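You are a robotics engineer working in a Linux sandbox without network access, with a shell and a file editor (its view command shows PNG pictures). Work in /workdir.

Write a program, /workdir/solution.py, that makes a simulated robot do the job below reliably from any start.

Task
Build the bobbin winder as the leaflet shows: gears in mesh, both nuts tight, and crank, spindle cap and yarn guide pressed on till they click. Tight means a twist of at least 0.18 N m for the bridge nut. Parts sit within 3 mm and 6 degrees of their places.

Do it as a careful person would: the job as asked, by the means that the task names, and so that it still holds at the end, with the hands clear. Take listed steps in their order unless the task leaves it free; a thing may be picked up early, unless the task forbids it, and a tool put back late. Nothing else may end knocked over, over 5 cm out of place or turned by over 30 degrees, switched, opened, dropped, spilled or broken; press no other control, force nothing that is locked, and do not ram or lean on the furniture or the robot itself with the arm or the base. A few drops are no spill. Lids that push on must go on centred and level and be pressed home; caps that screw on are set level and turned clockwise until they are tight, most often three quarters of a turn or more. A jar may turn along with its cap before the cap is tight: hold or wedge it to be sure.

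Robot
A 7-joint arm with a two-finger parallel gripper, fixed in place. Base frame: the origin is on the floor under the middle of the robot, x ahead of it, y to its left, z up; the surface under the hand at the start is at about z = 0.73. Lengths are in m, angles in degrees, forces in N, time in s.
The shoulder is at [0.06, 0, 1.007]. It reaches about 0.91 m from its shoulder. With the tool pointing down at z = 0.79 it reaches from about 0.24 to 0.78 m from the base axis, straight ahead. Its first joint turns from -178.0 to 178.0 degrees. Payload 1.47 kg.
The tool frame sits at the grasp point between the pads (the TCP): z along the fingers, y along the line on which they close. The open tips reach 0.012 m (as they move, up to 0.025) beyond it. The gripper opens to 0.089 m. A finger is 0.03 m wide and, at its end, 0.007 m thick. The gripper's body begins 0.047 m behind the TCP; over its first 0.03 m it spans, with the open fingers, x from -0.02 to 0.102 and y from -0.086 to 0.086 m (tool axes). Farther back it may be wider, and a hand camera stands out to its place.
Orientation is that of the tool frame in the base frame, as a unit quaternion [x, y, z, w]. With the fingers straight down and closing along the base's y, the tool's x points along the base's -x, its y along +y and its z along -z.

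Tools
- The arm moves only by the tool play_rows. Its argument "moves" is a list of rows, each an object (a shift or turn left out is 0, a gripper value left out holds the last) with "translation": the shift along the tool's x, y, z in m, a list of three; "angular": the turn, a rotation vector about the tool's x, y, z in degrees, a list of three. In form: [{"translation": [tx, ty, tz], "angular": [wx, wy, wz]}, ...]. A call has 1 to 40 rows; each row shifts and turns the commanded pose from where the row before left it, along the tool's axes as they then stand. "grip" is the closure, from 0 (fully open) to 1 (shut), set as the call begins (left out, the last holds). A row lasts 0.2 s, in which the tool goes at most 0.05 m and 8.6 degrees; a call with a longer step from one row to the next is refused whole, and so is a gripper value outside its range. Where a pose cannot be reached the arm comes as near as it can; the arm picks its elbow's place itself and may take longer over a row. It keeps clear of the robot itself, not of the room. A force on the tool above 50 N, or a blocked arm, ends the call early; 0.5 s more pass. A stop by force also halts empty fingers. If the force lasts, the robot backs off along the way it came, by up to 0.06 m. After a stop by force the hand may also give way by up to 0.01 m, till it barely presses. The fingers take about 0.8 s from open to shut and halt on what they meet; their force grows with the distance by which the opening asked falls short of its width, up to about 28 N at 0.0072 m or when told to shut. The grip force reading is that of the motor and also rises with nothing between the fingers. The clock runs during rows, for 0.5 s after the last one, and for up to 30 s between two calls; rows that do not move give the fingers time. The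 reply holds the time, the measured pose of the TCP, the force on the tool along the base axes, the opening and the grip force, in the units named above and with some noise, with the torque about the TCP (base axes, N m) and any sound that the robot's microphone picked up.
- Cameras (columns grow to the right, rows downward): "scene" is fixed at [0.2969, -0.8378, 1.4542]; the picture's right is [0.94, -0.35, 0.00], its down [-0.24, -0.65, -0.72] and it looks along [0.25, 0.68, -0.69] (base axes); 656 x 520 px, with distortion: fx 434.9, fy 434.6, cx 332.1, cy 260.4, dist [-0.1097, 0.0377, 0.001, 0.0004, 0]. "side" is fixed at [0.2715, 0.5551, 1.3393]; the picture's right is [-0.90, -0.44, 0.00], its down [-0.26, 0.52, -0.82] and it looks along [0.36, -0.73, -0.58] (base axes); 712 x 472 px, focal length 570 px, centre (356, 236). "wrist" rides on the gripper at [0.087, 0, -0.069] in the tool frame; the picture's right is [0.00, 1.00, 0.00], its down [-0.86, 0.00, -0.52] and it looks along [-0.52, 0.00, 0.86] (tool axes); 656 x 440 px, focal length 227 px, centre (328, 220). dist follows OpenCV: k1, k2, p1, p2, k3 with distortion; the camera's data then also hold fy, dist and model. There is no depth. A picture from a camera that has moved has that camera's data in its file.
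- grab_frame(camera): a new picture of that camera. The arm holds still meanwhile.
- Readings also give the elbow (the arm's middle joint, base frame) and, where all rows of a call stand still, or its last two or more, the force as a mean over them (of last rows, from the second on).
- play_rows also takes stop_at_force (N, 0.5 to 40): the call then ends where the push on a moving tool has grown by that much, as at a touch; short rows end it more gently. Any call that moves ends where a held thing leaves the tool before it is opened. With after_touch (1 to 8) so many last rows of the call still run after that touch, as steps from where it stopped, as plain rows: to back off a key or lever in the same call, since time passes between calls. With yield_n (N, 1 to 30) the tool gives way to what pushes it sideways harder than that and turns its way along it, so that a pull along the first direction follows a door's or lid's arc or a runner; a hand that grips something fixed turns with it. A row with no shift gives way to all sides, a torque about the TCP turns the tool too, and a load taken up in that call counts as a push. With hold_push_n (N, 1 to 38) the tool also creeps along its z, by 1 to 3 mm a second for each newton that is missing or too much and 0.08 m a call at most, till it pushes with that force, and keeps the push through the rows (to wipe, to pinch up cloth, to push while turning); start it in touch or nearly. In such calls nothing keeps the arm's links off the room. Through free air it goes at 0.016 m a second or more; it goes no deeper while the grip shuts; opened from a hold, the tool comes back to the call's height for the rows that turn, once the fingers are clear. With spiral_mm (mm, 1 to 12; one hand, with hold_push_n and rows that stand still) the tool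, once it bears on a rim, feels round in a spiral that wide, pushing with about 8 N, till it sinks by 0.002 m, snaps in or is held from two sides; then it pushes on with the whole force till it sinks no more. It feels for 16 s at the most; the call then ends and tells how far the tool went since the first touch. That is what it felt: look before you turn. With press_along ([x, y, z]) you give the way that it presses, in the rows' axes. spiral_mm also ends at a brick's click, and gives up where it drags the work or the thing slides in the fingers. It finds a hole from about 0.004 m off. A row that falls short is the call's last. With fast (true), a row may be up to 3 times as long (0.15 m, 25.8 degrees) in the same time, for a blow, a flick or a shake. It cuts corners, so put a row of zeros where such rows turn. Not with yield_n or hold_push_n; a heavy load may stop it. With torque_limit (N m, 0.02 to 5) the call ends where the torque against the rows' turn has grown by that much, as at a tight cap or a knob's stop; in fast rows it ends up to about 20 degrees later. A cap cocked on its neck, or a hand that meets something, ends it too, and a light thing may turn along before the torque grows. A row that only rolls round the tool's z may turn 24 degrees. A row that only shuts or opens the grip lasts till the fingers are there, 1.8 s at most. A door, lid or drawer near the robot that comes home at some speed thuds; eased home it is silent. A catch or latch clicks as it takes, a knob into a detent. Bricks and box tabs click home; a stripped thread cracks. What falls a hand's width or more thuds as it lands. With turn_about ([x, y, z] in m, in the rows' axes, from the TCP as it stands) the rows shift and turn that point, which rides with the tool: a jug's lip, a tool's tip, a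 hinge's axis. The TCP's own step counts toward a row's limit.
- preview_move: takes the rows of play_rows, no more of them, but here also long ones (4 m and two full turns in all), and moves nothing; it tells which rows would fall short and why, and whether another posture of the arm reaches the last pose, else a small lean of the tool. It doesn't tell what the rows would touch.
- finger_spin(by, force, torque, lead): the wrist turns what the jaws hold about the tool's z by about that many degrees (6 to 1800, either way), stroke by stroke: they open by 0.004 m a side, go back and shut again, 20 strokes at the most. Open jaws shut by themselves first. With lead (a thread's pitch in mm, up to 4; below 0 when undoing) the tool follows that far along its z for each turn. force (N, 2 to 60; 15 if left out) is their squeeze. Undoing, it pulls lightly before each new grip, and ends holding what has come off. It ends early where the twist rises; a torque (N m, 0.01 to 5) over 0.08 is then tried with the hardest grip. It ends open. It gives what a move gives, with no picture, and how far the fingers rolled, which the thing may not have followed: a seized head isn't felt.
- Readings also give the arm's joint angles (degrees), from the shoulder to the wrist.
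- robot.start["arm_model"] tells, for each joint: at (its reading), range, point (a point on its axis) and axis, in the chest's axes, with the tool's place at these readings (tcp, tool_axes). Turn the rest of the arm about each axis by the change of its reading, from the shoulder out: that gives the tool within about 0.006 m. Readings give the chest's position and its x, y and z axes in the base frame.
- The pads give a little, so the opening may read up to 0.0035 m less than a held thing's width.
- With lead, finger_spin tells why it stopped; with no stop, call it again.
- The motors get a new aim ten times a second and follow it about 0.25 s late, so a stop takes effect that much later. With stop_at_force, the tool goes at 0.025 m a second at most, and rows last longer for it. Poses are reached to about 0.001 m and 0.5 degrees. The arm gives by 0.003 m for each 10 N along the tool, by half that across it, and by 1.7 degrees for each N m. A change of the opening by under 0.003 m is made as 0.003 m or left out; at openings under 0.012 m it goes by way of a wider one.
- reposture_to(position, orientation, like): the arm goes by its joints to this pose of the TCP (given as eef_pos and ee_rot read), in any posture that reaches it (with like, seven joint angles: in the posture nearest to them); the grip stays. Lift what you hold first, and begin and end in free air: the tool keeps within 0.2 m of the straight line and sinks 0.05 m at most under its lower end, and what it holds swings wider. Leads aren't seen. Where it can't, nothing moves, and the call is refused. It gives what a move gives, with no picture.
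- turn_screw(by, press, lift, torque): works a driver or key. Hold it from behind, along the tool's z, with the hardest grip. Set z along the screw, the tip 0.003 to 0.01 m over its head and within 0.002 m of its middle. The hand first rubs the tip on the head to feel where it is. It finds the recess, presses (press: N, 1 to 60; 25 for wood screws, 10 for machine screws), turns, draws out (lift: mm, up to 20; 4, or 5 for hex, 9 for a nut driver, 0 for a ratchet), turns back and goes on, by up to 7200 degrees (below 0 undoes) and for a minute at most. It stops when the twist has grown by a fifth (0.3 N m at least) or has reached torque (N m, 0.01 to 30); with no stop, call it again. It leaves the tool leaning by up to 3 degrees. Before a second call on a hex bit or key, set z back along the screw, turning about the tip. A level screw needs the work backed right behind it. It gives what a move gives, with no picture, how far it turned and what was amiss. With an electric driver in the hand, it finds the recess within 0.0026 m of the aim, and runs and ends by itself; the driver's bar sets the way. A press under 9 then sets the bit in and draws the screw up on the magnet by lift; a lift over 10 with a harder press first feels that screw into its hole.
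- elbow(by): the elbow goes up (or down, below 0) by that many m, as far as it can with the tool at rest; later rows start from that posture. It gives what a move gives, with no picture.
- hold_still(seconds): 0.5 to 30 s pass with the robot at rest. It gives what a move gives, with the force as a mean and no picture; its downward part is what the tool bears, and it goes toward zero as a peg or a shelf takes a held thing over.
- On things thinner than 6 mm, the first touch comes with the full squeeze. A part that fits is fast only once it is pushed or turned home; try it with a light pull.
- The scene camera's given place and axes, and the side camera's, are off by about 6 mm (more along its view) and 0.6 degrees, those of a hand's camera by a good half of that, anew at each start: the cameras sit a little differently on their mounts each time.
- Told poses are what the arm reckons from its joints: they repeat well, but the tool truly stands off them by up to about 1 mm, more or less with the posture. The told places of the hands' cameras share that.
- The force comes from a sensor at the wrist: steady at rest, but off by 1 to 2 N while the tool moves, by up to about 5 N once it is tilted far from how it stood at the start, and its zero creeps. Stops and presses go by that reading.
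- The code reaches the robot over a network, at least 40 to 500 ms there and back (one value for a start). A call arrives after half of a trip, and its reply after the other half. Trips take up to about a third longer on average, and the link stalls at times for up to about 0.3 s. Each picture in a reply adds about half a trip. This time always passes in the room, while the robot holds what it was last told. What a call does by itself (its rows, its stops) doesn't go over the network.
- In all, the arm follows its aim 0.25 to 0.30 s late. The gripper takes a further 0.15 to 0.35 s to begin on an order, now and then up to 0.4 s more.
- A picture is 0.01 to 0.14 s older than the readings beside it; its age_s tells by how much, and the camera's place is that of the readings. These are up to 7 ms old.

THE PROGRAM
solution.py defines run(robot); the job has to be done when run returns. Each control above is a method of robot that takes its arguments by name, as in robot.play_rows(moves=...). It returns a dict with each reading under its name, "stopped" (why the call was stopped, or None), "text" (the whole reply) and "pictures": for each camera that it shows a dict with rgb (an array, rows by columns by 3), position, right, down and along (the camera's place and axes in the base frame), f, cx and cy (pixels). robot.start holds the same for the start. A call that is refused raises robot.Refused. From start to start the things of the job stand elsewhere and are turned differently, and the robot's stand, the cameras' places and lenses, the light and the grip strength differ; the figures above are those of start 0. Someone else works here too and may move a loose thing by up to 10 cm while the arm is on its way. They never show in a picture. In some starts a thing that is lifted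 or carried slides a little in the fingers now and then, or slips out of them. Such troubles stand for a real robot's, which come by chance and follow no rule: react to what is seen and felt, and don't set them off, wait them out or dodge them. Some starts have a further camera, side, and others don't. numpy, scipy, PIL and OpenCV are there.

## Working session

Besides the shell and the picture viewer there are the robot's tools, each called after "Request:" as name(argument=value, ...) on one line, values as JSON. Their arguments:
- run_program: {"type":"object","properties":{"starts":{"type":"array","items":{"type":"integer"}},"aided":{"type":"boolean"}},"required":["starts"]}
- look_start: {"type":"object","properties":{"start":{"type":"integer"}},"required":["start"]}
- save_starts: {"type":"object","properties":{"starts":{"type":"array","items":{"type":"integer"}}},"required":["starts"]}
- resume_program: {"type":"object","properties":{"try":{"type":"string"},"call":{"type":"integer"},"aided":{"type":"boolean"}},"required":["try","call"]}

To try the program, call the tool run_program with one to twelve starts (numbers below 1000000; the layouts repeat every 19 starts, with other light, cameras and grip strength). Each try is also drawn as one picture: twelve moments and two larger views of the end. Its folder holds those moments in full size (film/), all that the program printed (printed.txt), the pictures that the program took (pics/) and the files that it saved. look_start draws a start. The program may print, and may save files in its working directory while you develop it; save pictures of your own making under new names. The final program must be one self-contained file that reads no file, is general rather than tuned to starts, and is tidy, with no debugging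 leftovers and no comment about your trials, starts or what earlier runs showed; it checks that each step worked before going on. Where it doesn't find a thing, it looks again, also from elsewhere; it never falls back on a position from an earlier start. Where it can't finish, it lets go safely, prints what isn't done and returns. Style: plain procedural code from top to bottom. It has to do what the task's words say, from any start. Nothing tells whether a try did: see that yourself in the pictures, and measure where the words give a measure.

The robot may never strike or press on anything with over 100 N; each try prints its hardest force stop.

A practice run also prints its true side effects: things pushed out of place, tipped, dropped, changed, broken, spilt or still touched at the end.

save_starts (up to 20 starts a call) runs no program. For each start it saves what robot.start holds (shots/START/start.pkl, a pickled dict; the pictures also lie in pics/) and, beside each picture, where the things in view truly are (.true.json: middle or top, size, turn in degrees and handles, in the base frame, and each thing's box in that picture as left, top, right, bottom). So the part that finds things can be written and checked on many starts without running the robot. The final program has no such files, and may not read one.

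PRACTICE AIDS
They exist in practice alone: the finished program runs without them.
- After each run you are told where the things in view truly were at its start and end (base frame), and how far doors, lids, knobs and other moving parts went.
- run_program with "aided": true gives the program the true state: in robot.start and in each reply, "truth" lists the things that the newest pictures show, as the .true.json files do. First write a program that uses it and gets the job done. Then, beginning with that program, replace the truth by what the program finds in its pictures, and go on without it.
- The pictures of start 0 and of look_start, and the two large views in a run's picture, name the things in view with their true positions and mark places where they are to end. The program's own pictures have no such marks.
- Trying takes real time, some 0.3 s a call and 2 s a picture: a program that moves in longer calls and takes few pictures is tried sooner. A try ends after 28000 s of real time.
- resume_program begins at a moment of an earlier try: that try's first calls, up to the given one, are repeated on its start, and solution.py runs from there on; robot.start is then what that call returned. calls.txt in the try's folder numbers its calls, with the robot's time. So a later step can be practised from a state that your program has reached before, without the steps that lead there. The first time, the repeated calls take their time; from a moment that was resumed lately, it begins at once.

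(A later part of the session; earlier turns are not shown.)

```bash
cd /workdir && grep -h "DROP\|FOUND\|SHIFT_CLEAR\|PRINT" runs/044_start119/trace.txt | cut -c1-210; echo; grep -h "DROP\|FOUND\|SHIFT_CLEAR\|PRINT" runs/043_start126/trace.txt | cut -c1-210 | tail -14; echo; for s in 121 124 115 116 123; do echo == $s; grep -h "DROP\|FOUND\|SHIFT_CLEAR\|PRINT" runs/044_start$s/trace.txt | cut -c1-190; done
```

```text
 239  446.2   DROP nut [-38. -98.  70.]
 243  451.4   PRINT Beginning again: the nut slipped out of the fingers.
 288  508.9    FOUND nut ('0.88', True, array([-38., -98.,  16.]), 4) TRUE [(array([-37., -98.,  16.]), 0), (array([ -0., 135.,  70.]), 0)]
 346  627.5     FOUND nut ('0.86', False, array([ -37., -380.,    6.]), 0) TRUE [(array([ -37., -379.,    6.]), 0), (array([ -0., 135.,  70.]), 0)]
 495  890.4   DROP spindle cap [ -17. -116.  101.]
 499  895.8   PRINT Beginning again: the spindle cap slipped out of the fingers.
 543  952.1    FOUND spindle cap ('0.81', True, array([ -11., -112.,   19.]), 174) TRUE [(array([ -10., -111.,   19.]), 180)]
 558 1008.1   PRINT Beginning again: the spindle cap doesn't come free.
 601 1064.8    FOUND spindle cap ('0.82', True, array([ -13., -109.,   19.]), 177) TRUE [(array([ -13., -109.,   19.]), 180)]
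 616 1102.9   PRINT Beginning again: the spindle cap doesn't come free.
 659 1160.0    FOUND spindle cap ('0.82', True, array([ -14., -110.,   20.]), 177) TRUE [(array([ -15., -109.,   19.]), 180)]
 673 1197.0   PRINT Beginning again: the spindle cap doesn't come free.
 717 1255.7    FOUND spindle cap ('0.83', True, array([ -16., -109.,   18.]), 174) TRUE [(array([ -16., -108.,   19.]), 180)]
 717 1255.7    SHIFT_CLEAR ('spindle cap', 'push', 'way -78', 'az -78 tilt 39')
 736 1322.2   PRINT Beginning again: the spindle cap had to be shifted clear.
 780 1379.1    FOUND spindle cap ('0.82', True, array([  -9., -123.,   19.]), 176) TRUE [(array([  -9., -123.,   19.]), 180)]
 780 1379.1    SHIFT_CLEAR ('spindle cap', 'drag', 'way -67', 'az 0 tilt 0')
 802 1450.0   PRINT Beginning again: the spindle cap had to be shifted clear.
 847 1511.0    FOUND spindle cap ('0.62', False, array([  14., -176.,   11.]), 90) TRUE [(array([  14., -172.,   11.]), 90)]
 873 1559.7   PRINT Beginning again: the spindle cap rests otherwise than it seemed.
 901 1610.7   PRINT Beginning again: the spindle cap rests otherwise than it seemed.
 912 1627.8   PRINT Beginning again: the spindle cap rests otherwise than it seemed.
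1004 1783.6   DROP yarn guide [ 37. -78. 107.]
1008 1788.8   PRINT Beginning again: the yarn guide slipped out of the fingers.
1053 1846.8    FOUND yarn guide ('0.67', True, array([ 38., -79.,  35.]), 178) TRUE [(array([ 38., -78.,  43.]), 0)]
1112 1966.5     FOUND yarn guide ('0.69', False, array([   5., -302.,    8.]), 89) TRUE [(array([   5., -301.,    8.]), 89)]
1153 2033.3   PRINT Beginning again: the yarn guide needed a second look.
1180 2084.7   DROP tension weight [  -1. -115.   98.]
1184 2090.1   PRINT Beginning again: the tension weight slipped out of the fingers.
1228 2145.6    FOUND tension weight ('0.50', False, array([-67., 620.,  12.]), 90) TRUE [(array([ 19., -93.,  22.]), 90)]
1228 2145.6    SHIFT_CLEAR ('tension weight', 'push', 'way -107', 'az 72 tilt 39')
1231 2175.7   PRINT Beginning again: the tension weight isn't where it seemed.
1264 2218.8    FOUND tension weight ('0.48', True, array([-72., 666.,  49.]), 134) TRUE [(array([ 19., -93.,  22.]), 90)]
1264 2218.8    SHIFT_CLEAR None
1264 2218.8   PRINT Beginning again: the tension weight can't be reached.
1296 2286.7    FOUND tension weight ('0.53', True, array([-63., 610.,  27.]), 97) TRUE [(array([ 19., -93.,  22.]), 90)]
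1296 2286.7    SHIFT_CLEAR ('tension weight', 'push', 'way 23', 'az 23 tilt 57')
1299 2319.7   PRINT Beginning again: the tension weight isn't where it seemed.
1331 2359.1    FOUND tension weight ('0.53', False, array([-75., 679.,  12.]), 90) TRUE [(array([ 19., -93.,  22.]), 90)]
1331 2359.1    SHIFT_CLEAR None
1331 2359.1   PRINT Beginning again: the tension weight can't be reached.

 606 1025.1    FOUND drive collar ('0.84', False, array([-129.,    8.,    6.]), 0) TRUE [(array([-128.,    9.,    6.]), 180)]
 676 1172.2   PRINT Beginning again: something is no longer where it was.
 719 1228.9    FOUND spindle cap ('0.74', False, array([-116., -292.,    9.]), 0) TRUE [(array([-116., -291.,    9.]), 0)]
 768 1318.0   DROP tension disc [  11. -111.   95.]
 772 1323.0   PRINT Beginning again: the tension disc slipped out of the fingers.
 816 1381.4    FOUND tension disc ('0.78', False, array([  -6., -185.,    4.]), 0) TRUE [(array([  -6., -185.,    4.]), 0)]
 867 1477.4   DROP yarn guide [-17. -88. 126.]
 871 1482.3   PRINT Beginning again: the yarn guide slipped out of the fingers.
 915 1538.8    FOUND yarn guide ('0.49', False, array([376., 234.,   8.]), 89) TRUE [(array([ 198., -221., -722.]), 89)]
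 915 1538.8    SHIFT_CLEAR None
 915 1538.8   PRINT Beginning again: the yarn guide can't be reached.
 944 1603.0    FOUND yarn guide ('0.47', False, array([224., 723.,   8.]), 89) TRUE [(array([ 198., -221., -722.]), 89)]
 944 1603.0    SHIFT_CLEAR None
 944 1603.0   PRINT Beginning again: the yarn guide can't be reached.

== 121
 108  212.2   PRINT Beginning again: something is no longer where it was.
 151  264.1    FOUND large gear ('0.69', False, array([-198.,  260.,   38.]), 0) TRUE [(array([-197.,  260.,   38.]), 0)]
 192  450.2   PRINT Beginning again: the large gear doesn't go home.
 241  512.0    FOUND large gear ('0.70', False, array([-176.,  412.,   38.]), 0) TRUE [(array([-176.,  412.,   38.]), 0)]
 303  614.1   PRINT Beginning again: the spacer slipped out of the fingers.
 346  665.9    FOUND spacer ('0.79', False, array([ 17., 282.,   9.]), 90) TRUE [(array([ 17., 282.,   9.]), 90), (array([  1., 135.,  29.]), 0)]
 424  806.6   DROP nut [  2.  92. 100.]
 428  811.3   PRINT Beginning again: the nut slipped out of the fingers.
 472  862.2    FOUND nut ('0.83', True, array([ 4., 93., 63.]), 6) TRUE [(array([ 4., 94., 64.]), 0), (array([ -41., -376.,    6.]), 0)]
 531  964.4     FOUND nut ('0.85', False, array([-154.,  212.,    6.]), 0) TRUE [(array([-153.,  211.,    6.]), 0), (array([ -41., -376.,    6.]), 0)]
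 565 1020.4   DROP nut [  10. -140.   80.]
 569 1025.2   PRINT Beginning again: the nut slipped out of the fingers.
 613 1077.5    FOUND nut ('0.84', True, array([ -16., -152.,   12.]), 7) TRUE [(array([ -0., 135.,  70.]), 0), (array([ -16., -152.,   16.]), 180)]
 631 1137.1    SHIFT_CLEAR ('nut', 'drag', 'way -69', 'az 119 tilt 0')
 654 1204.0   PRINT Beginning again: the nut had to be shifted clear.
 698 1257.9    FOUND nut ('0.69', False, array([ -10., -168.,    6.]), 0) TRUE [(array([ -0., 135.,  70.]), 0), (array([ -10., -168.,   11.]), 155)]
 756 1367.7     FOUND nut ('0.78', False, array([-115., -490.,    6.]), 0) TRUE [(array([ -0., 135.,  70.]), 0), (array([-116., -490.,    6.]), 180)]
 762 1379.7   PRINT Beginning again: the nut rests otherwise than it seemed.
 862 1556.0   PRINT Beginning again: something is no longer where it was.
 902 1605.4    PRINT One view is left out: the arm refused a move (it found no way there; nothing moved).
 905 1609.4    FOUND crank ('0.73', False, array([-276., -446.,   20.]), 0) TRUE [(array([-276., -446.,   20.]), 0)]
 969 1717.1   DROP drive collar [-40.   1.  78.]
 973 1721.8   PRINT Beginning again: the drive collar slipped out of the fingers.
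1017 1773.3    FOUND drive collar ('0.84', False, array([-84., -20.,   6.]), 0) TRUE [(array([-83., -20.,   6.]), 180)]
1081 1912.3   DROP spindle cap [ -14. -135.   91.]
1085 1916.8   PRINT Beginning again: the spindle cap slipped out of the fingers.
1141 1983.8    FOUND yarn guide ('0.73', False, array([  31., -311.,    8.]), 89) TRUE [(array([  30., -311.,    8.]), 89)]
1141 1983.8    FOUND spindle cap ('0.67', False, array([  69., -289.,    9.]), 0) TRUE [(array([  67., -289.,   11.]), 90)]
1149 1998.4   PRINT Beginning again: the spindle cap rests otherwise than it seemed.
1211 2086.3     FOUND spindle cap ('0.72', False, array([ -70., -435.,    9.]), 0) TRUE [(array([ -71., -436.,   11.]), 90)]
1218 2099.1   PRINT Beginning again: the spindle cap rests otherwise than it seemed.
1244 2144.2   PRINT Beginning again: the spindle cap rests otherwise than it seemed.
1273 2194.0   PRINT Beginning again: the spindle cap rests otherwise than it seemed.
1285 2211.1   PRINT Beginning again: the spindle cap rests otherwise than it seemed.
1294 2223.9   PRINT Beginning again: the spindle cap rests otherwise than it seemed.
1324 2277.8   PRINT Beginning again: the spindle cap slipped out of the fingers.
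1368 2329.4    FOUND spindle cap ('0.59', False, array([191., 120.,   9.]), 0) TRUE [(array([190., 120.,  11.]), 106)]
1396 2389.4   PRINT Beginning again: the spindle cap rests otherwise than it seemed.
1465 2499.7   DROP tension disc [ -36. -109.   85.]
1469 2505.2   PRINT Beginning again: the tension disc slipped out of the fingers.
1514 2559.2    FOUND tension disc ('0.90', True, array([-43., -93.,  11.]), 7) TRUE [(array([-43., -93.,  15.]), 180)]
1514 2559.2    SHIFT_CLEAR ('tension disc', 'drag', 'way -173', 'az -120 tilt 19')
1535 2629.4   PRINT Beginning again: the tension disc had to be shifted clear.
1579 2683.8    FOUND tension disc ('0.87', True, array([-70., -97.,   0.]), 9) TRUE [(array([-69., -96.,   5.]), 180)]
1588 2716.1   PRINT Beginning again: the fingers met something beside the tension disc.
1632 2772.5    FOUND tension disc ('0.87', True, array([-70., -97.,   1.]), 11) TRUE [(array([-69., -96.,   5.]), 180)]
1632 2772.5    SHIFT_CLEAR ('tension disc', 'drag', 'way -173', 'az 90 tilt 0')
1653 2837.8   PRINT Beginning again: the tension disc had to be shifted clear.
1697 2891.2    FOUND tension disc ('0.80', False, array([-114., -101.,    4.]), 0) TRUE []
1752 2976.9   PRINT Beginning again: the yarn guide needed a second look.
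1811 3083.2  PRINT The bobbin winder is built.
== 124
  47   91.3   PRINT Beginning again: something is no longer where it was.
  84  135.7    FOUND double gear ('0.69', False, array([ 93., 438.,  18.]), 0) TRUE [(array([ 92., 438.,  18.]), 0)]
 249  411.7   DROP nut [-16.  65. 100.]
 253  416.3   PRINT Beginning again: the nut slipped out of the fingers.
 298  472.6    FOUND nut ('0.56', False, array([ 62., 360.,  13.]), 90) TRUE [(array([ -55., -340.,    6.]), 0), (array([ 62., 360.,  13.]), 90)]
 345  557.9   PRINT Beginning again: something is no longer where it was.
 388  609.0    FOUND nut ('0.61', True, array([-147.,  296.,   10.]), 88) TRUE [(array([  0., 135.,  70.]), 0), (array([-147.,  297.,   13.]), 90)]
 446  697.9     FOUND nut ('0.83', False, array([-149.,  288.,    6.]), 0) TRUE [(array([  0., 135.,  70.]), 0), (array([-149.,  288.,    6.]), 0)]
 458  721.9   DROP nut [  28. -128.   40.]
 462  726.4   PRINT Beginning again: the nut slipped out of the fingers.
 507  780.6    FOUND nut ('0.90', True, array([  27., -127.,   30.]), 3) TRUE [(array([  0., 135.,  70.]), 0), (array([  27., -127.,   32.]), 0)]
 565  878.0     FOUND nut ('0.87', False, array([-125., -230.,    6.]), 0) TRUE [(array([  0., 135.,  70.]), 0), (array([-125., -230.,    6.]), 0)]
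 635 1003.3   DROP crank [35. -4. 87.]
 639 1007.9   PRINT Beginning again: the crank slipped out of the fingers.
 683 1058.8    FOUND crank ('0.63', True, array([ 84., -13.,   7.]), 158) TRUE [(array([ 84., -12.,  10.]), 154)]
 683 1058.8    SHIFT_CLEAR ('crank', 'push', 'way 5', 'az 95 tilt 0')
 703 1123.2   PRINT Beginning again: the crank had to be shifted clear.
 747 1176.8    FOUND crank ('0.60', False, array([117.,  -9.,  11.]), 90) TRUE [(array([117.,  -8.,  11.]), 90)]
 831 1338.5   DROP drive collar [   0. -137.   59.]
 835 1343.1   PRINT Beginning again: the drive collar slipped out of the fingers.
 879 1395.3    FOUND drive collar ('0.90', True, array([   2., -138.,   14.]), 2) TRUE [(array([   2., -138.,   16.]), 0)]
 879 1395.3    SHIFT_CLEAR ('drive collar', 'drag', 'way -96', 'az 59 tilt 0')
 900 1460.7   PRINT Beginning again: the drive collar had to be shifted clear.
 944 1512.2    FOUND drive collar ('0.86', False, array([  -1., -175.,    6.]), 0) TRUE [(array([  -1., -175.,    6.]), 0)]
 993 1601.1   DROP bobbin [-35. -26. 117.]
 997 1606.1   PRINT Beginning again: the bobbin slipped out of the fingers.
1040 1655.8    FOUND bobbin ('0.66', False, array([-90., -33.,  20.]), 90) TRUE [(array([-90., -32.,  20.]), 90)]
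1126 1801.1   DROP tension disc [   1. -128.   85.]
1130 1805.9   PRINT Beginning again: the tension disc slipped out of the fingers.
1174 1860.0    FOUND tension disc ('0.43', True, array([ -33., -265.,    5.]), 89) TRUE [(array([   0., -131.,   14.]), 0)]
1196 1923.1   PRINT Beginning again: something is no longer where it was.
1239 1973.2    FOUND tension disc ('0.81', True, array([   0., -132.,   14.]), 1) TRUE [(array([   0., -131.,   14.]), 0)]
1239 1973.2    SHIFT_CLEAR ('tension disc', 'drag', 'way -39', 'az 59 tilt 0')
1260 2035.3   PRINT Beginning again: the tension disc had to be shifted clear.
1304 2088.8    FOUND tension disc ('0.56', True, array([-34.,   8.,  22.]), 81) TRUE [(array([  -1., -131.,   14.]), 0)]
1304 2088.8    SHIFT_CLEAR ('tension disc', 'drag', 'way -173', 'az -90 tilt 39')
1324 2153.4   PRINT Beginning again: the tension disc had to be shifted clear.
1368 2209.5    FOUND tension disc ('0.80', True, array([  -1., -132.,   14.]), 4) TRUE [(array([  -1., -131.,   14.]), 0)]
1368 2209.5    SHIFT_CLEAR ('tension disc', 'push', 'way 109', 'az 109 tilt 19')
1389 2274.8   PRINT Beginning again: the tension disc had to be shifted clear.
1434 2328.3    FOUND tension disc ('0.87', True, array([  -8., -106.,   12.]), 5) TRUE [(array([  -8., -106.,   14.]), 0)]
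1434 2328.3    SHIFT_CLEAR ('tension disc', 'drag', 'way 4', 'az 0 tilt 19')
1455 2394.3   PRINT Beginning again: the tension disc had to be shifted clear.
1499 2447.4    FOUND tension disc ('0.53', True, array([-30.,  13.,  25.]), 63) TRUE [(array([  32., -102.,   14.]), 0)]
1499 2447.4    SHIFT_CLEAR ('tension disc', 'push', 'way -33', 'az -33 tilt 19')
1519 2511.2   PRINT Beginning again: the tension disc had to be shifted clear.
1564 2561.4    FOUND tension disc ('0.86', True, array([  33., -103.,   13.]), 1) TRUE [(array([  32., -102.,   14.]), 0)]
1564 2561.4    SHIFT_CLEAR ('tension disc', 'drag', 'way 7', 'az -30 tilt 0')
1586 2628.6   PRINT Beginning again: the tension disc had to be shifted clear.
1630 2681.7    FOUND tension disc ('0.84', False, array([ 61., -99.,   4.]), 0) TRUE [(array([ 61., -99.,  10.]), 26)]
1687 2785.2     FOUND tension disc ('0.85', False, array([ -71., -269.,    4.]), 0) TRUE [(array([ -70., -270.,    4.]), 0)]
1723 2858.5   PRINT Beginning again: the tension disc needed a second look.
1740 2890.3   DROP yarn guide [ -25. -118.  116.]
1744 2895.2   PRINT Beginning again: the yarn guide slipped out of the fingers.
1788 2944.4    FOUND yarn guide ('0.74', True, array([-38., -90.,  19.]), 89) TRUE [(array([-38., -90.,  18.]), 90)]
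1841 3035.6     FOUND yarn guide ('0.70', False, array([-207., -138.,    8.]), 89) TRUE [(array([-207., -138.,    8.]), 89)]
1907 3130.9   PRINT Beginning again: the yarn guide needed a second look.
1931 3175.5   DROP tension weight [  21. -136.   99.]
1935 3180.1   PRINT Beginning again: the tension weight slipped out of the fingers.
1979 3230.2    FOUND tension weight ('0.65', False, array([  59., -226.,    9.]), 0) TRUE []
2006 3276.8  PRINT The bobbin winder is built.
== 115
 288  519.9   PRINT Beginning again: something is no longer where it was.
 332  577.1    FOUND drive collar ('0.87', False, array([  48., -277.,    6.]), 0) TRUE [(array([  47., -278.,    6.]), 0)]
 347  606.4   DROP drive collar [  15. -116.   88.]
 351  611.6   PRINT Beginning again: the drive collar slipped out of the fingers.
 395  671.2    FOUND drive collar ('0.75', True, array([ -49., -103.,   23.]), 90) TRUE [(array([ -49., -103.,   25.]), 90)]
 449  763.1     PRINT One view is left out: the arm refused a move (it found no way there; nothing moved).
 452  767.4     FOUND drive collar ('0.76', False, array([-147., -125.,   15.]), 90) TRUE [(array([-148., -124.,   15.]), 90)]
 577 1002.4   DROP tension disc [  -0. -125.   85.]
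 581 1007.3   PRINT Beginning again: the tension disc slipped out of the fingers.
 625 1064.4    FOUND tension disc ('0.55', True, array([-32.,  11.,  16.]), 82) TRUE [(array([   0., -126.,   14.]), 0)]
 625 1064.4    SHIFT_CLEAR ('tension disc', 'drag', 'way -176', 'az -90 tilt 39')
 644 1128.4   PRINT Beginning again: the tension disc had to be shifted clear.
 688 1185.2    FOUND tension disc ('0.84', True, array([   1., -125.,   14.]), 2) TRUE [(array([   0., -126.,   14.]), 0)]
 688 1185.2    SHIFT_CLEAR ('tension disc', 'drag', 'way -96', 'az 59 tilt 19')
 709 1253.9   PRINT Beginning again: the tension disc had to be shifted clear.
 754 1312.6    FOUND tension disc ('0.84', False, array([  -4., -166.,    4.]), 0) TRUE [(array([  -5., -167.,   10.]), 23)]
 806 1425.6   DROP yarn guide [  7. -75. 126.]
 810 1430.7   PRINT Beginning again: the yarn guide slipped out of the fingers.
 855 1490.7    FOUND yarn guide ('0.73', False, array([ 175., -111.,    8.]), 89) TRUE [(array([ 173., -112.,    8.]), 89)]
 914 1608.8   PRINT Beginning again: the yarn guide needed a second look.
 939 1654.1   DROP tension weight [  11. -129.   98.]
 943 1659.4   PRINT Beginning again: the tension weight slipped out of the fingers.
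 987 1715.8    FOUND tension weight ('0.62', True, array([   3., -139.,   20.]), 90) TRUE [(array([   3., -139.,   22.]), 90)]
 987 1715.8    SHIFT_CLEAR ('tension weight', 'drag', 'way -96', 'az 14 tilt 0')
1008 1784.5   PRINT Beginning again: the tension weight had to be shifted clear.
1052 1842.6    FOUND tension weight ('0.65', True, array([  10., -142.,   20.]), 96) TRUE [(array([  10., -143.,   22.]), 90)]
1052 1842.6    SHIFT_CLEAR ('tension weight', 'drag', 'way -151', 'az -120 tilt 19')
1073 1914.7   PRINT Beginning again: the tension weight had to be shifted clear.
1117 1973.8    FOUND tension weight ('0.77', False, array([  -8., -199.,    9.]), 0) TRUE [(array([  -8., -199.,    9.]), 180)]
1143 2020.8  PRINT The bobbin winder is built.
== 116
 186  322.6   DROP nut [ 23. 106.  79.]
 190  327.4   PRINT Beginning again: the nut slipped out of the fingers.
 234  380.2    FOUND nut ('0.79', False, array([201., 230.,   6.]), 0) TRUE [(array([  13., -379.,    6.]), 0), (array([201., 229.,   6.]), 0)]
 287  487.8   DROP nut [  17. -116.   39.]
 291  492.4   PRINT Beginning again: the nut slipped out of the fingers.
 335  544.1    FOUND nut ('0.59', True, array([  17., -117.,   21.]), 77) TRUE [(array([  0., 134.,  70.]), 0), (array([  16., -115.,   22.]), 59)]
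 390  633.8     PRINT One view is left out: the arm refused a move (it found no way there; nothing moved).
 393  637.8     FOUND nut ('0.87', False, array([-173., -328.,    6.]), 0) TRUE [(array([  0., 134.,  70.]), 0), (array([-172., -328.,    6.]), 0)]
 514  849.8   DROP drive collar [ -39. -121.   88.]
 518  854.4   PRINT Beginning again: the drive collar slipped out of the fingers.
 562  908.2    FOUND drive collar ('0.81', False, array([-173.,  -18.,    6.]), 0) TRUE [(array([-173.,  -18.,    6.]), 180)]
 667 1093.0   DROP tension disc [  25. -134.   65.]
 671 1097.7   PRINT Beginning again: the tension disc slipped out of the fingers.
 716 1151.0    FOUND tension disc ('0.90', True, array([  24., -135.,   29.]), 4) TRUE [(array([  24., -136.,   30.]), 0)]
 773 1249.6     FOUND tension disc ('0.87', False, array([ -55., -361.,    4.]), 0) TRUE [(array([ -55., -362.,    4.]), 0)]
 835 1342.2   PRINT Beginning again: the yarn guide needed a second look.
 860 1386.6   DROP tension weight [  32. -112.   98.]
 864 1391.2   PRINT Beginning again: the tension weight slipped out of the fingers.
 908 1442.3    FOUND tension weight ('0.58', False, array([159.,  36.,  12.]), 90) TRUE [(array([159.,  35.,  12.]), 90)]
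 950 1533.1  PRINT The bobbin winder is built.
== 123
 106  247.8   PRINT Beginning again: something is no longer where it was.
 150  318.9    FOUND large gear ('0.64', False, array([105., 307.,  38.]), 0) TRUE [(array([105., 307.,  38.]), 0)]
 275  576.1   DROP nut [-22.  61. 100.]
 279  582.2   PRINT Beginning again: the nut slipped out of the fingers.
 323  651.6    FOUND nut ('0.73', False, array([-102.,   58.,    6.]), 0) TRUE [(array([-102.,   58.,    6.]), 180), (array([ -50., -433.,    6.]), 0)]
 331  670.5   PRINT Beginning again: the nut rests otherwise than it seemed.
 404  826.4   DROP nut [  27. -122.   40.]
 408  832.5   PRINT Beginning again: the nut slipped out of the fingers.
 452  900.2    FOUND nut ('0.90', True, array([  27., -122.,   31.]), 2) TRUE [(array([  27., -122.,   32.]), 0), (array([ -0., 135.,  70.]), 0)]
 507 1011.5     PRINT One view is left out: the arm refused a move (it found no way there; nothing moved).
 510 1016.6     FOUND nut ('0.86', False, array([-175., -320.,    6.]), 0) TRUE [(array([-175., -321.,    6.]), 0), (array([ -0., 135.,  70.]), 0)]
 616 1230.4   DROP bobbin [  -5. -132.  117.]
 620 1236.7   PRINT Beginning again: the bobbin slipped out of the fingers.
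 663 1303.3    FOUND bobbin ('0.76', False, array([ 124., -117.,   20.]), 90) TRUE [(array([ 123., -117.,   20.]), 90)]
 791 1582.5   DROP yarn guide [ 13. -88. 125.]
 795 1588.4   PRINT Beginning again: the yarn guide slipped out of the fingers.
 840 1663.5    FOUND yarn guide ('0.63', True, array([  10., -126.,   19.]), 94) TRUE [(array([   9., -125.,   18.]), 89)]
 898 1787.7     FOUND yarn guide ('0.76', False, array([ -96., -270.,    8.]), 89) TRUE [(array([ -96., -270.,    8.]), 89)]
 939 1866.6   PRINT Beginning again: the yarn guide needed a second look.
 964 1920.0   DROP tension weight [  40. -138.   98.]
 968 1926.0   PRINT Beginning again: the tension weight slipped out of the fingers.
1012 1995.0    FOUND tension weight ('0.70', False, array([175.,  46.,   9.]), 180) TRUE [(array([175.,  46.,   9.]), 180)]
1032 2049.9   PRINT Beginning again: something is no longer where it was.
1075 2117.1    FOUND tension weight ('0.67', False, array([  -8., -245.,    9.]), 0) TRUE [(array([  -9., -245.,    9.]), 180)]
1098 2165.7  PRINT The bobbin winder is built.
```

```bash
cd /workdir && cat src/1_shapes.py | sed -n 95,331p; cat lab.py
```

```text
    return [dict(form="bore", at=np.array(at) * MM, z=z * MM, r=radius * MM)]


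def wheel(colour, z0, z1, count, root, tip):
    tooth = np.array([[root, -2.1, z1], [tip, -1, z1], [tip, 1, z1], [root, 2.1, z1]]) * MM
    teeth = [dict(form="tooth", corners=placed(turn("z", 360 * k / count), tooth))
             for k in range(count)]
    return lathe(colour, (z0, root), (z1, root)) + teeth


def washer(colour, height, radius, hole):
    return lathe(colour, (0, radius), (height, radius)) + bore(0, hole) + bore(height, hole)


def circle(at, z, radius, step):
    """Points round a level circle, and the outward direction at each."""
    angles = spaced(0, 2 * np.pi, step / max(radius, step))
    out = np.c_[np.cos(angles), np.sin(angles), 0 * angles]
    return np.r_[at, z] + radius * out, out


def line(a, b, step):
    """Points along a line, and its direction at each."""
    share = spaced(0, 1, step / norm(b - a))[:, None]
    return a + share * (b - a), np.tile(unit(b - a), (len(share), 1))


def sharp_edges(piece, step):
    if piece["form"] == "tooth":
        return [line(a, b, 2.5 * MM) for a, b in zip(piece["corners"], piece["corners"][1:])]
    if piece["form"] == "box":
        corners = lattice(*zip(piece["low"], piece["high"]))
        return [line(a, b, step) for a in corners for b in corners
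                if (a < b).sum() == 1 and (a == b).sum() == 2]
    rims = [circle(piece["at"], z, r, min(step, r / 2))
            for z, r in zip(np.atleast_1d(piece["z"]), np.atleast_1d(piece["r"]))]
    return [(points, np.cross(UP, out)) for points, out in rims]


def skin_of(piece, step):
    """Patches of points on a solid piece, each with its normals."""
    if piece["form"] == "box":
        patches = []
        for axis, (side, sign) in [(k, s) for k in range(3) for s in (("low", -1), ("high", 1))]:
            spans = [spaced(a, b, step) for a, b in zip(piece["low"], piece["high"])]
            spans[axis] = [piece[side][axis]]
            points = lattice(*spans)
            patches.append((points, np.tile(sign * np.eye(3)[axis], (len(points), 1))))
        return patches
    patches = [circle(piece["at"], z, np.interp(z, piece["z"], piece["r"]), step)
               for z in spaced(*piece["z"], step)]
    for z, radius, sign in zip(piece["z"], piece["r"], (-1, 1)):
        for r in spaced(0, radius, step):
            points = circle(piece["at"], z, r, step)[0]
            patches.append((points, np.tile(sign * UP, (len(points), 1))))
    return patches


def blocked(solids, points, eye, slack=0.2 * MM):
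    """Which points the solids hide from the eye."""
    length = norm(eye - points, axis=1)
    ray = (eye - points) / length[:, None]
    ray[np.abs(ray) < 1e-9] = 1e-9
    hidden = np.zeros(len(points), bool)
    for solid in solids:
        if solid["form"] == "box":
            a, b = (solid["low"] + slack - points) / ray, (solid["high"] - slack - points) / ray
            hidden |= (np.minimum(a, b).max(1).clip(0)
                       < np.minimum(np.maximum(a, b).min(1), length))
            continue
        a, b = [(z - points[:, 2]) / ray[:, 2] for z in solid["z"]]
        first, last = np.minimum(a, b).clip(slack), np.minimum(np.maximum(a, b), length)
        taper = (solid["r"][1] - solid["r"][0]) / (solid["z"][1] - solid["z"][0])
        off = points[:, :2] - solid["at"]
        radius = solid["r"][0] - slack + taper * (points[:, 2] - solid["z"][0])
        square = (ray[:, :2] ** 2).sum(1) - (taper * ray[:, 2]) ** 2
        linear = (off * ray[:, :2]).sum(1) - radius * taper * ray[:, 2]
        nearest = np.clip(-linear / np.where(np.abs(square) < 1e-9, 1e-9, square), first, last)
        inside = np.min([square * t * t + 2 * linear * t for t in (first, last, nearest)], 0)
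        hidden |= (first < last) & (inside + (off ** 2).sum(1) < radius ** 2)
    return hidden


def inside_of(solids, points):
    return blocked(solids, points, points + 0.3 * MM * UP, 1e-5)


def laid_down(kind, stance):
    """The pose in which a part, turned to a stance, has its middle over the origin and its
    lowest point level with that."""
    centre = placed(stance, kind["middle"])
    return shift(-centre[0], -centre[1], -placed(stance, kind["hull"])[:, 2].min()) @ stance


def drawing(pieces, rests=(np.eye(4),), period=0, step=2.5 * MM):
    """Edges, skin and resting poses of a part. After a turn by period about
    its z it looks the same; period 0 stands for a round part."""
    solids = [piece for piece in pieces if piece["form"] in ("cone", "box")]
    for solid in solids:
        solid["outline"] = np.vstack([points for points, _ in sharp_edges(solid, 3 * step)])
    edges = [edge for piece in pieces for edge in sharp_edges(piece, step * 0.6)]
    patches = [(points, normals, np.full(len(points), solid["colour"]))
               for solid in solids for points, normals in skin_of(solid, step)]
    skin, normals, colours = [np.concatenate(column) for column in zip(*patches)]
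    bare = ~blocked(solids, skin + 0.3 * MM * normals, skin + 0.6 * MM * normals, 1e-5)
    for hole in [piece for piece in pieces if piece["form"] == "bore"]:
        bare &= norm(skin - np.r_[hole["at"], hole["z"]], axis=1) > hole["r"] + MM
    rim, tangents = [np.concatenate(column) for column in zip(*edges)]
    hull = np.vstack([rim, skin[bare]])
    low, high = hull.min(0), hull.max(0)
    middle = np.r_[(low + high)[:2] / 2 if period == 360 else (0, 0), (low + high)[2] / 2]
    kind = dict(solids=solids, rim=rim, tangents=tangents, skin=skin[bare], normals=normals[bare],
                colours=colours[bare], hull=hull, middle=middle, period=period, spacing=step,
                size=norm(hull - middle, axis=1).max())
    return dict(kind, rests=[laid_down(kind, rest) for rest in rests])


# Places on the base plate, whose y runs from the tension post to the far stud.
FAR_STUD, LARGE_PIN, DOUBLE_PIN, SPINDLE_PIN, NEAR_STUD = [
    (0, y) for y in (135, 72, 12, -40.5, -82)]
SOCKET, POST = (28, -130), (-28, -130)

UPRIGHT, UPSIDE_DOWN, ON_SIDE = np.eye(4), turn("y", 180), turn("y", 90)

# The holes of the bridge and of the cap count threefold, since they alone tell their ends apart.
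KIT = {
    "base": drawing(
        slab("green", (-52, 52), (-155, 155), (0, 10))
        + [piece for at in (LARGE_PIN, DOUBLE_PIN, SPINDLE_PIN)
           for piece in lathe("steel", (10, 2.5), (40, 2.5), at=at)]
        + [piece for at in (FAR_STUD, NEAR_STUD)
           for piece in lathe("steel", (10, 2.5), (55, 2.5), (55, 3), (71.5, 3), at=at)]
        + lathe("green", (10, 11), (25.5, 11), at=SOCKET) + bore(25.5, 4, SOCKET)
        + lathe("green", (10, 10.5), (40, 10.5), at=POST)
        + lathe("steel", (40, 3), (71.5, 3), at=POST),
        period=360, step=5 * MM),
    "leaflet": drawing(
        slab("paper", (-0.5, 0.5), (-210, 210), (0, 297)),
        [turn("y", 28.4)], period=360, step=8 * MM),
    "bridge": drawing(
        slab("beech", (-18, 18), (-122, 122), (0, 10))
        + [piece for z in (0, 10)
           for y, r in ((108.5, 3.5), (45.5, 9.9), (-67, 9.9), (-108.5, 3.5))
           for piece in 3 * bore(z, r, (0, y))],
        period=360, step=4 * MM),
    "large gear": drawing(
        wheel("red", 13, 22.4, 36, 41.8, 46.8) + lathe("red", (0, 8.5), (13, 8.5))
        + lathe("red", (22.4, 8.5), (66, 8.5)) + lathe("steel", (66, 5), (74.5, 5), (77, 3.8)),
        [UPRIGHT, turn("y", 127)], period=10, step=3 * MM),
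    "double gear": drawing(
        wheel("white", 0, 10, 30, 34.4, 39.5) + wheel("white", 10, 24, 12, 12, 16.5)
        + lathe("white", (24, 9), (37, 9)) + bore(0, 3) + bore(37, 3),
        [UPRIGHT, turn("y", 138)], period=60, step=3 * MM),
    "spindle gear": drawing(
        wheel("brass", 0, 10, 12, 12, 16.5) + lathe("brass", (10, 8.6), (52, 8.6))
        + lathe("steel", (52, 3.9), (131, 3.9), (131, 2.5), (141, 2.5)),
        [UPRIGHT, turn("y", 96)], period=30),
    "crank": drawing(
        lathe("black", (0, 12), (16, 12)) + bore(0, 5.2)
        + slab("black", (10, 51), (-6.4, 6.4), (0, 7))
        + lathe("brown", (7, 6.4), (17.4, 9.3), (34.2, 9.3), (40, 5.5), at=(44.3, 0)),
        [turn("y", 4.3) @ turn("x", 90), turn("y", 4.3) @ turn("x", -90), UPRIGHT], period=360),
    "yarn guide": drawing(
        lathe("steel", (0, 2.5), (12, 2.5))
        + lathe("white", (12, 8), (44, 8), (51, 4.3), (62, 9), (66, 4.6)),
        [turn("y", 89)]),
    "bobbin": drawing(
        lathe("birch", (0, 20), (4, 20), (4, 7.5), (62, 7.5), (62, 20), (66, 20))
        + bore(0, 4.2) + bore(66, 4.2), [UPRIGHT, ON_SIDE]),
    "spacer": drawing(washer("black", 38, 9, 3), [UPRIGHT, ON_SIDE]),
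    "drive collar": drawing(washer("orange", 12, 15, 4), [UPRIGHT, ON_SIDE]),
    "tension disc": drawing(washer("steel", 9, 16, 3.3)),
    "nut": drawing(
        lathe("steel", (0, 7), (4, 7), (4, 13), (12, 13)) + bore(0, 3) + bore(12, 3),
        [UPRIGHT, ON_SIDE, UPSIDE_DOWN]),
    "tension weight": drawing(
        lathe("brown", (0, 12), (16, 12), (18, 10)) + bore(0, 3.2) + bore(18, 3.2),
        [UPRIGHT, ON_SIDE, UPSIDE_DOWN]),
    "spindle cap": drawing(
        lathe("blue", (0, 11), (14, 11), (18, 7)) + 3 * bore(0, 2.7),
        [UPRIGHT, ON_SIDE, UPSIDE_DOWN]),
}
EITHER_WAY_UP = ("bridge", "spacer", "bobbin", "tension disc")


def rests_of(name):
    """How a part may rest; it can only be upside down if it was lost from the fingers."""
    return [rest for rest in KIT[name]["rests"] if rest[2, 2] > -0.99 or name in NOW["dropped"]]


def thing_at(name, pose):
    return dict(KIT[name], name=name, pose=pose, rests=rests_of(name), fitted=False, trusted=False,
                awkward=False, shifted=False, strayed=name in NOW["lost"])


def middle_of(thing):
    return placed(thing["pose"], thing["middle"])


def flipped(thing):
    return thing["pose"] @ turned_about(thing["middle"], UPSIDE_DOWN)


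def bottom_of(thing):
    return placed(thing["pose"], thing["hull"])[:, 2].min()


# ---------------------------------------------------------------- the hand

WIDEST = 0.0889


def fingertip(opening):
    """How far the fingertips stand beyond the TCP."""
    return np.sqrt(0.055 ** 2 - (0.035465 - (WIDEST - opening) / 2) ** 2) - 0.030039


def hand_boxes(opening):
    """The hand as boxes in the tool frame: rows of x0, x1, y0, y1, z0, z1."""
    tip, half = fingertip(opening), opening / 2
    boxes = []
    for x, y0, y1, z0, z1 in ((0.015, half, half + 0.007, tip - 0.042, tip),
                              (0.011, half, half + 0.0125, tip - 0.042, tip - 0.006),
                              (0.014, half, half + 0.022, tip - 0.055, tip - 0.04),
                              (0.013, half, max(half + 0.042, 0.05), -0.078, tip - 0.052)):
        boxes += [(-x, x, y0, y1, z0, z1), (-x, x, -y1, -y0, z0, z1)]
    return np.array(boxes + [(-0.027, 0.027, -0.05, 0.05, -0.10, -0.047),
                             (-0.038, 0.038, -0.05, 0.05, -0.29, -0.10),
                             (-0.056, -0.03, -0.018, 0.018, -0.13, -0.092),
                             (0.073, 0.11, -0.016, 0.016, -0.11, -0.072),
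                             (0.03, 0.08, -0.01, 0.01, -0.135, -0.09)])


def corners_of(boxes):
    return boxes[:, lattice([0, 1], [2, 3], [4, 5])]


import glob,pickle,time,sys
from dev import sheet
from PIL import Image
exec(''.join(open(f).read() for f in sorted(glob.glob('src/*.py'))))
np.set_printoptions(precision=4,suppress=True,linewidth=200)
NOW['lost']={};NOW['dropped']=set();NOW['shifts']=[]
NAMES={'winder base':'base','wooden bobbin':'bobbin','bridge nut':'nut'}
def tpose(t):
    n=NAMES.get(t['name'],t['name']);K=KIT[n];y=t['yaw'];r=K['rests'][0]
    y={'base':y+90,'bridge':y+90,'yarn guide':y+90}.get(n,y)
    if n=='crank' and t['tilt']<45: r=K['rests'][2]
    return n,shift(*t['centre'][:2],TABLE)@turn('z',y)@r
def load(path):
    L=pickle.load(open(path,'rb'));V=[]
    for c in L:
        H=np.eye(4);H[:3,:3]=c['R'];H[:3,3]=c['p'];v=prepared(c,H,c['opening']);v.update(rgb=c['rgb'],tag=c['tag'],truth=c.get('truth'));V.append(v)
    NOW.update(mount=np.eye(4),things=[])
    T=[thing_at(*tpose(t)) for t in L[0].get('all',[]) if NAMES.get(t['name'],t['name']) in KIT]
    return L,V,T
def show(view,things,z=2,mask=True):
    I=cv2.resize(view['rgb'],None,fx=z,fy=z,interpolation=cv2.INTER_CUBIC)
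    if mask:
        m=cv2.resize(free_of_hand(view),None,fx=z,fy=z)<.5;I[m]=I[m]*.6+[0,0,100]
    for t in things:
        for u,v in (edges_in(t,view)[1]+.5)*z-.5: cv2.circle(I,(int(round(u)),int(round(v))),0,(255,0,255),-1)
    return I
def crop(view,t,half=None,size=300,things=None):
    c=pixels_of(view,middle_of(t));half=half or int(1.25*t['size']*view['f']/norm(middle_of(t)-camera_of(view)[:3,3]))+5
    z=size/2/half;M=np.array([[z,0,size/2-z*c[0]],[0,z,size/2-z*c[1]]])
    I=cv2.warpAffine(view['rgb'],M,(size,size),flags=cv2.INTER_CUBIC)
    for x in things or [t]:
        for u,v in edges_in(x,view)[1]*z+M[:,2]: cv2.circle(I,(int(round(u)),int(round(v))),0,(255,0,255),-1)
    return I
def mountstr(): return (NOW['mount'][:3,3]*1e3).round(1),np.degrees(rotation_vector(NOW['mount'])).round(2)

import json,os
class Run:
    def __init__(s,d):
        s.d=d=glob.glob(f'runs/{d}*')[0] if not os.path.isdir(d) else d;s.L=pickle.load(open(d+'/log.pkl','rb'));s.V=s.L['views'];learn_arm(s.L['start'])
        s.files={int(os.path.basename(f).split('_')[0]):f for f in glob.glob(d+'/pics/*_wrist.png')}
        s.byn={v['n']:v for v in s.V};F=[s.files[k] for k in sorted(s.files)][1:];s.files={v['n']:f for v,f in zip(s.V,F)};assert len(F)==len(s.V),(len(F),len(s.V))
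    def view(s,n,state=True):
        e=s.byn[n];f=s.files[n];c=json.load(open(f[:-3]+'json'));c['rgb']=np.array(Image.open(f).convert('RGB'))
        v=prepared(c,e['hand'],e['opening']);v.update(rgb=c['rgb'],truth=e['truth'],n=n)
        if state:
            T=[dict(thing_at(a,b),fitted=c) for a,b,c in e['things']]
            NOW.update(mount=e['mount'],things=T,wood=s.L['wood'],table=s.L['table'],clutter=s.L['clutter'],bumps=np.zeros((0,3)),hand=e['hand'],opening=e['opening'],lost={});NOW['in vain']=[];NOW['failed grasps']=[]
            NOW['base']=([t for t in T if t['name']=='base']+[None])[0]
            H=[t for t in T if t['name']==e['held']];NOW['held']=min(H,key=lambda t:norm(middle_of(t)-e['hand'][:3,3])) if H else None
        return v
def named(n): return [t for t in NOW['things'] if t['name']==n]
def save(ims,cols=4): 
    ims=list(ims);h,w=ims[0].shape[:2];ims+=[np.zeros_like(ims[0])]*(-len(ims)%cols)
    Image.fromarray(np.vstack([np.hstack(ims[i:i+cols]) for i in range(0,len(ims),cols)])).save('v/a.png')
```

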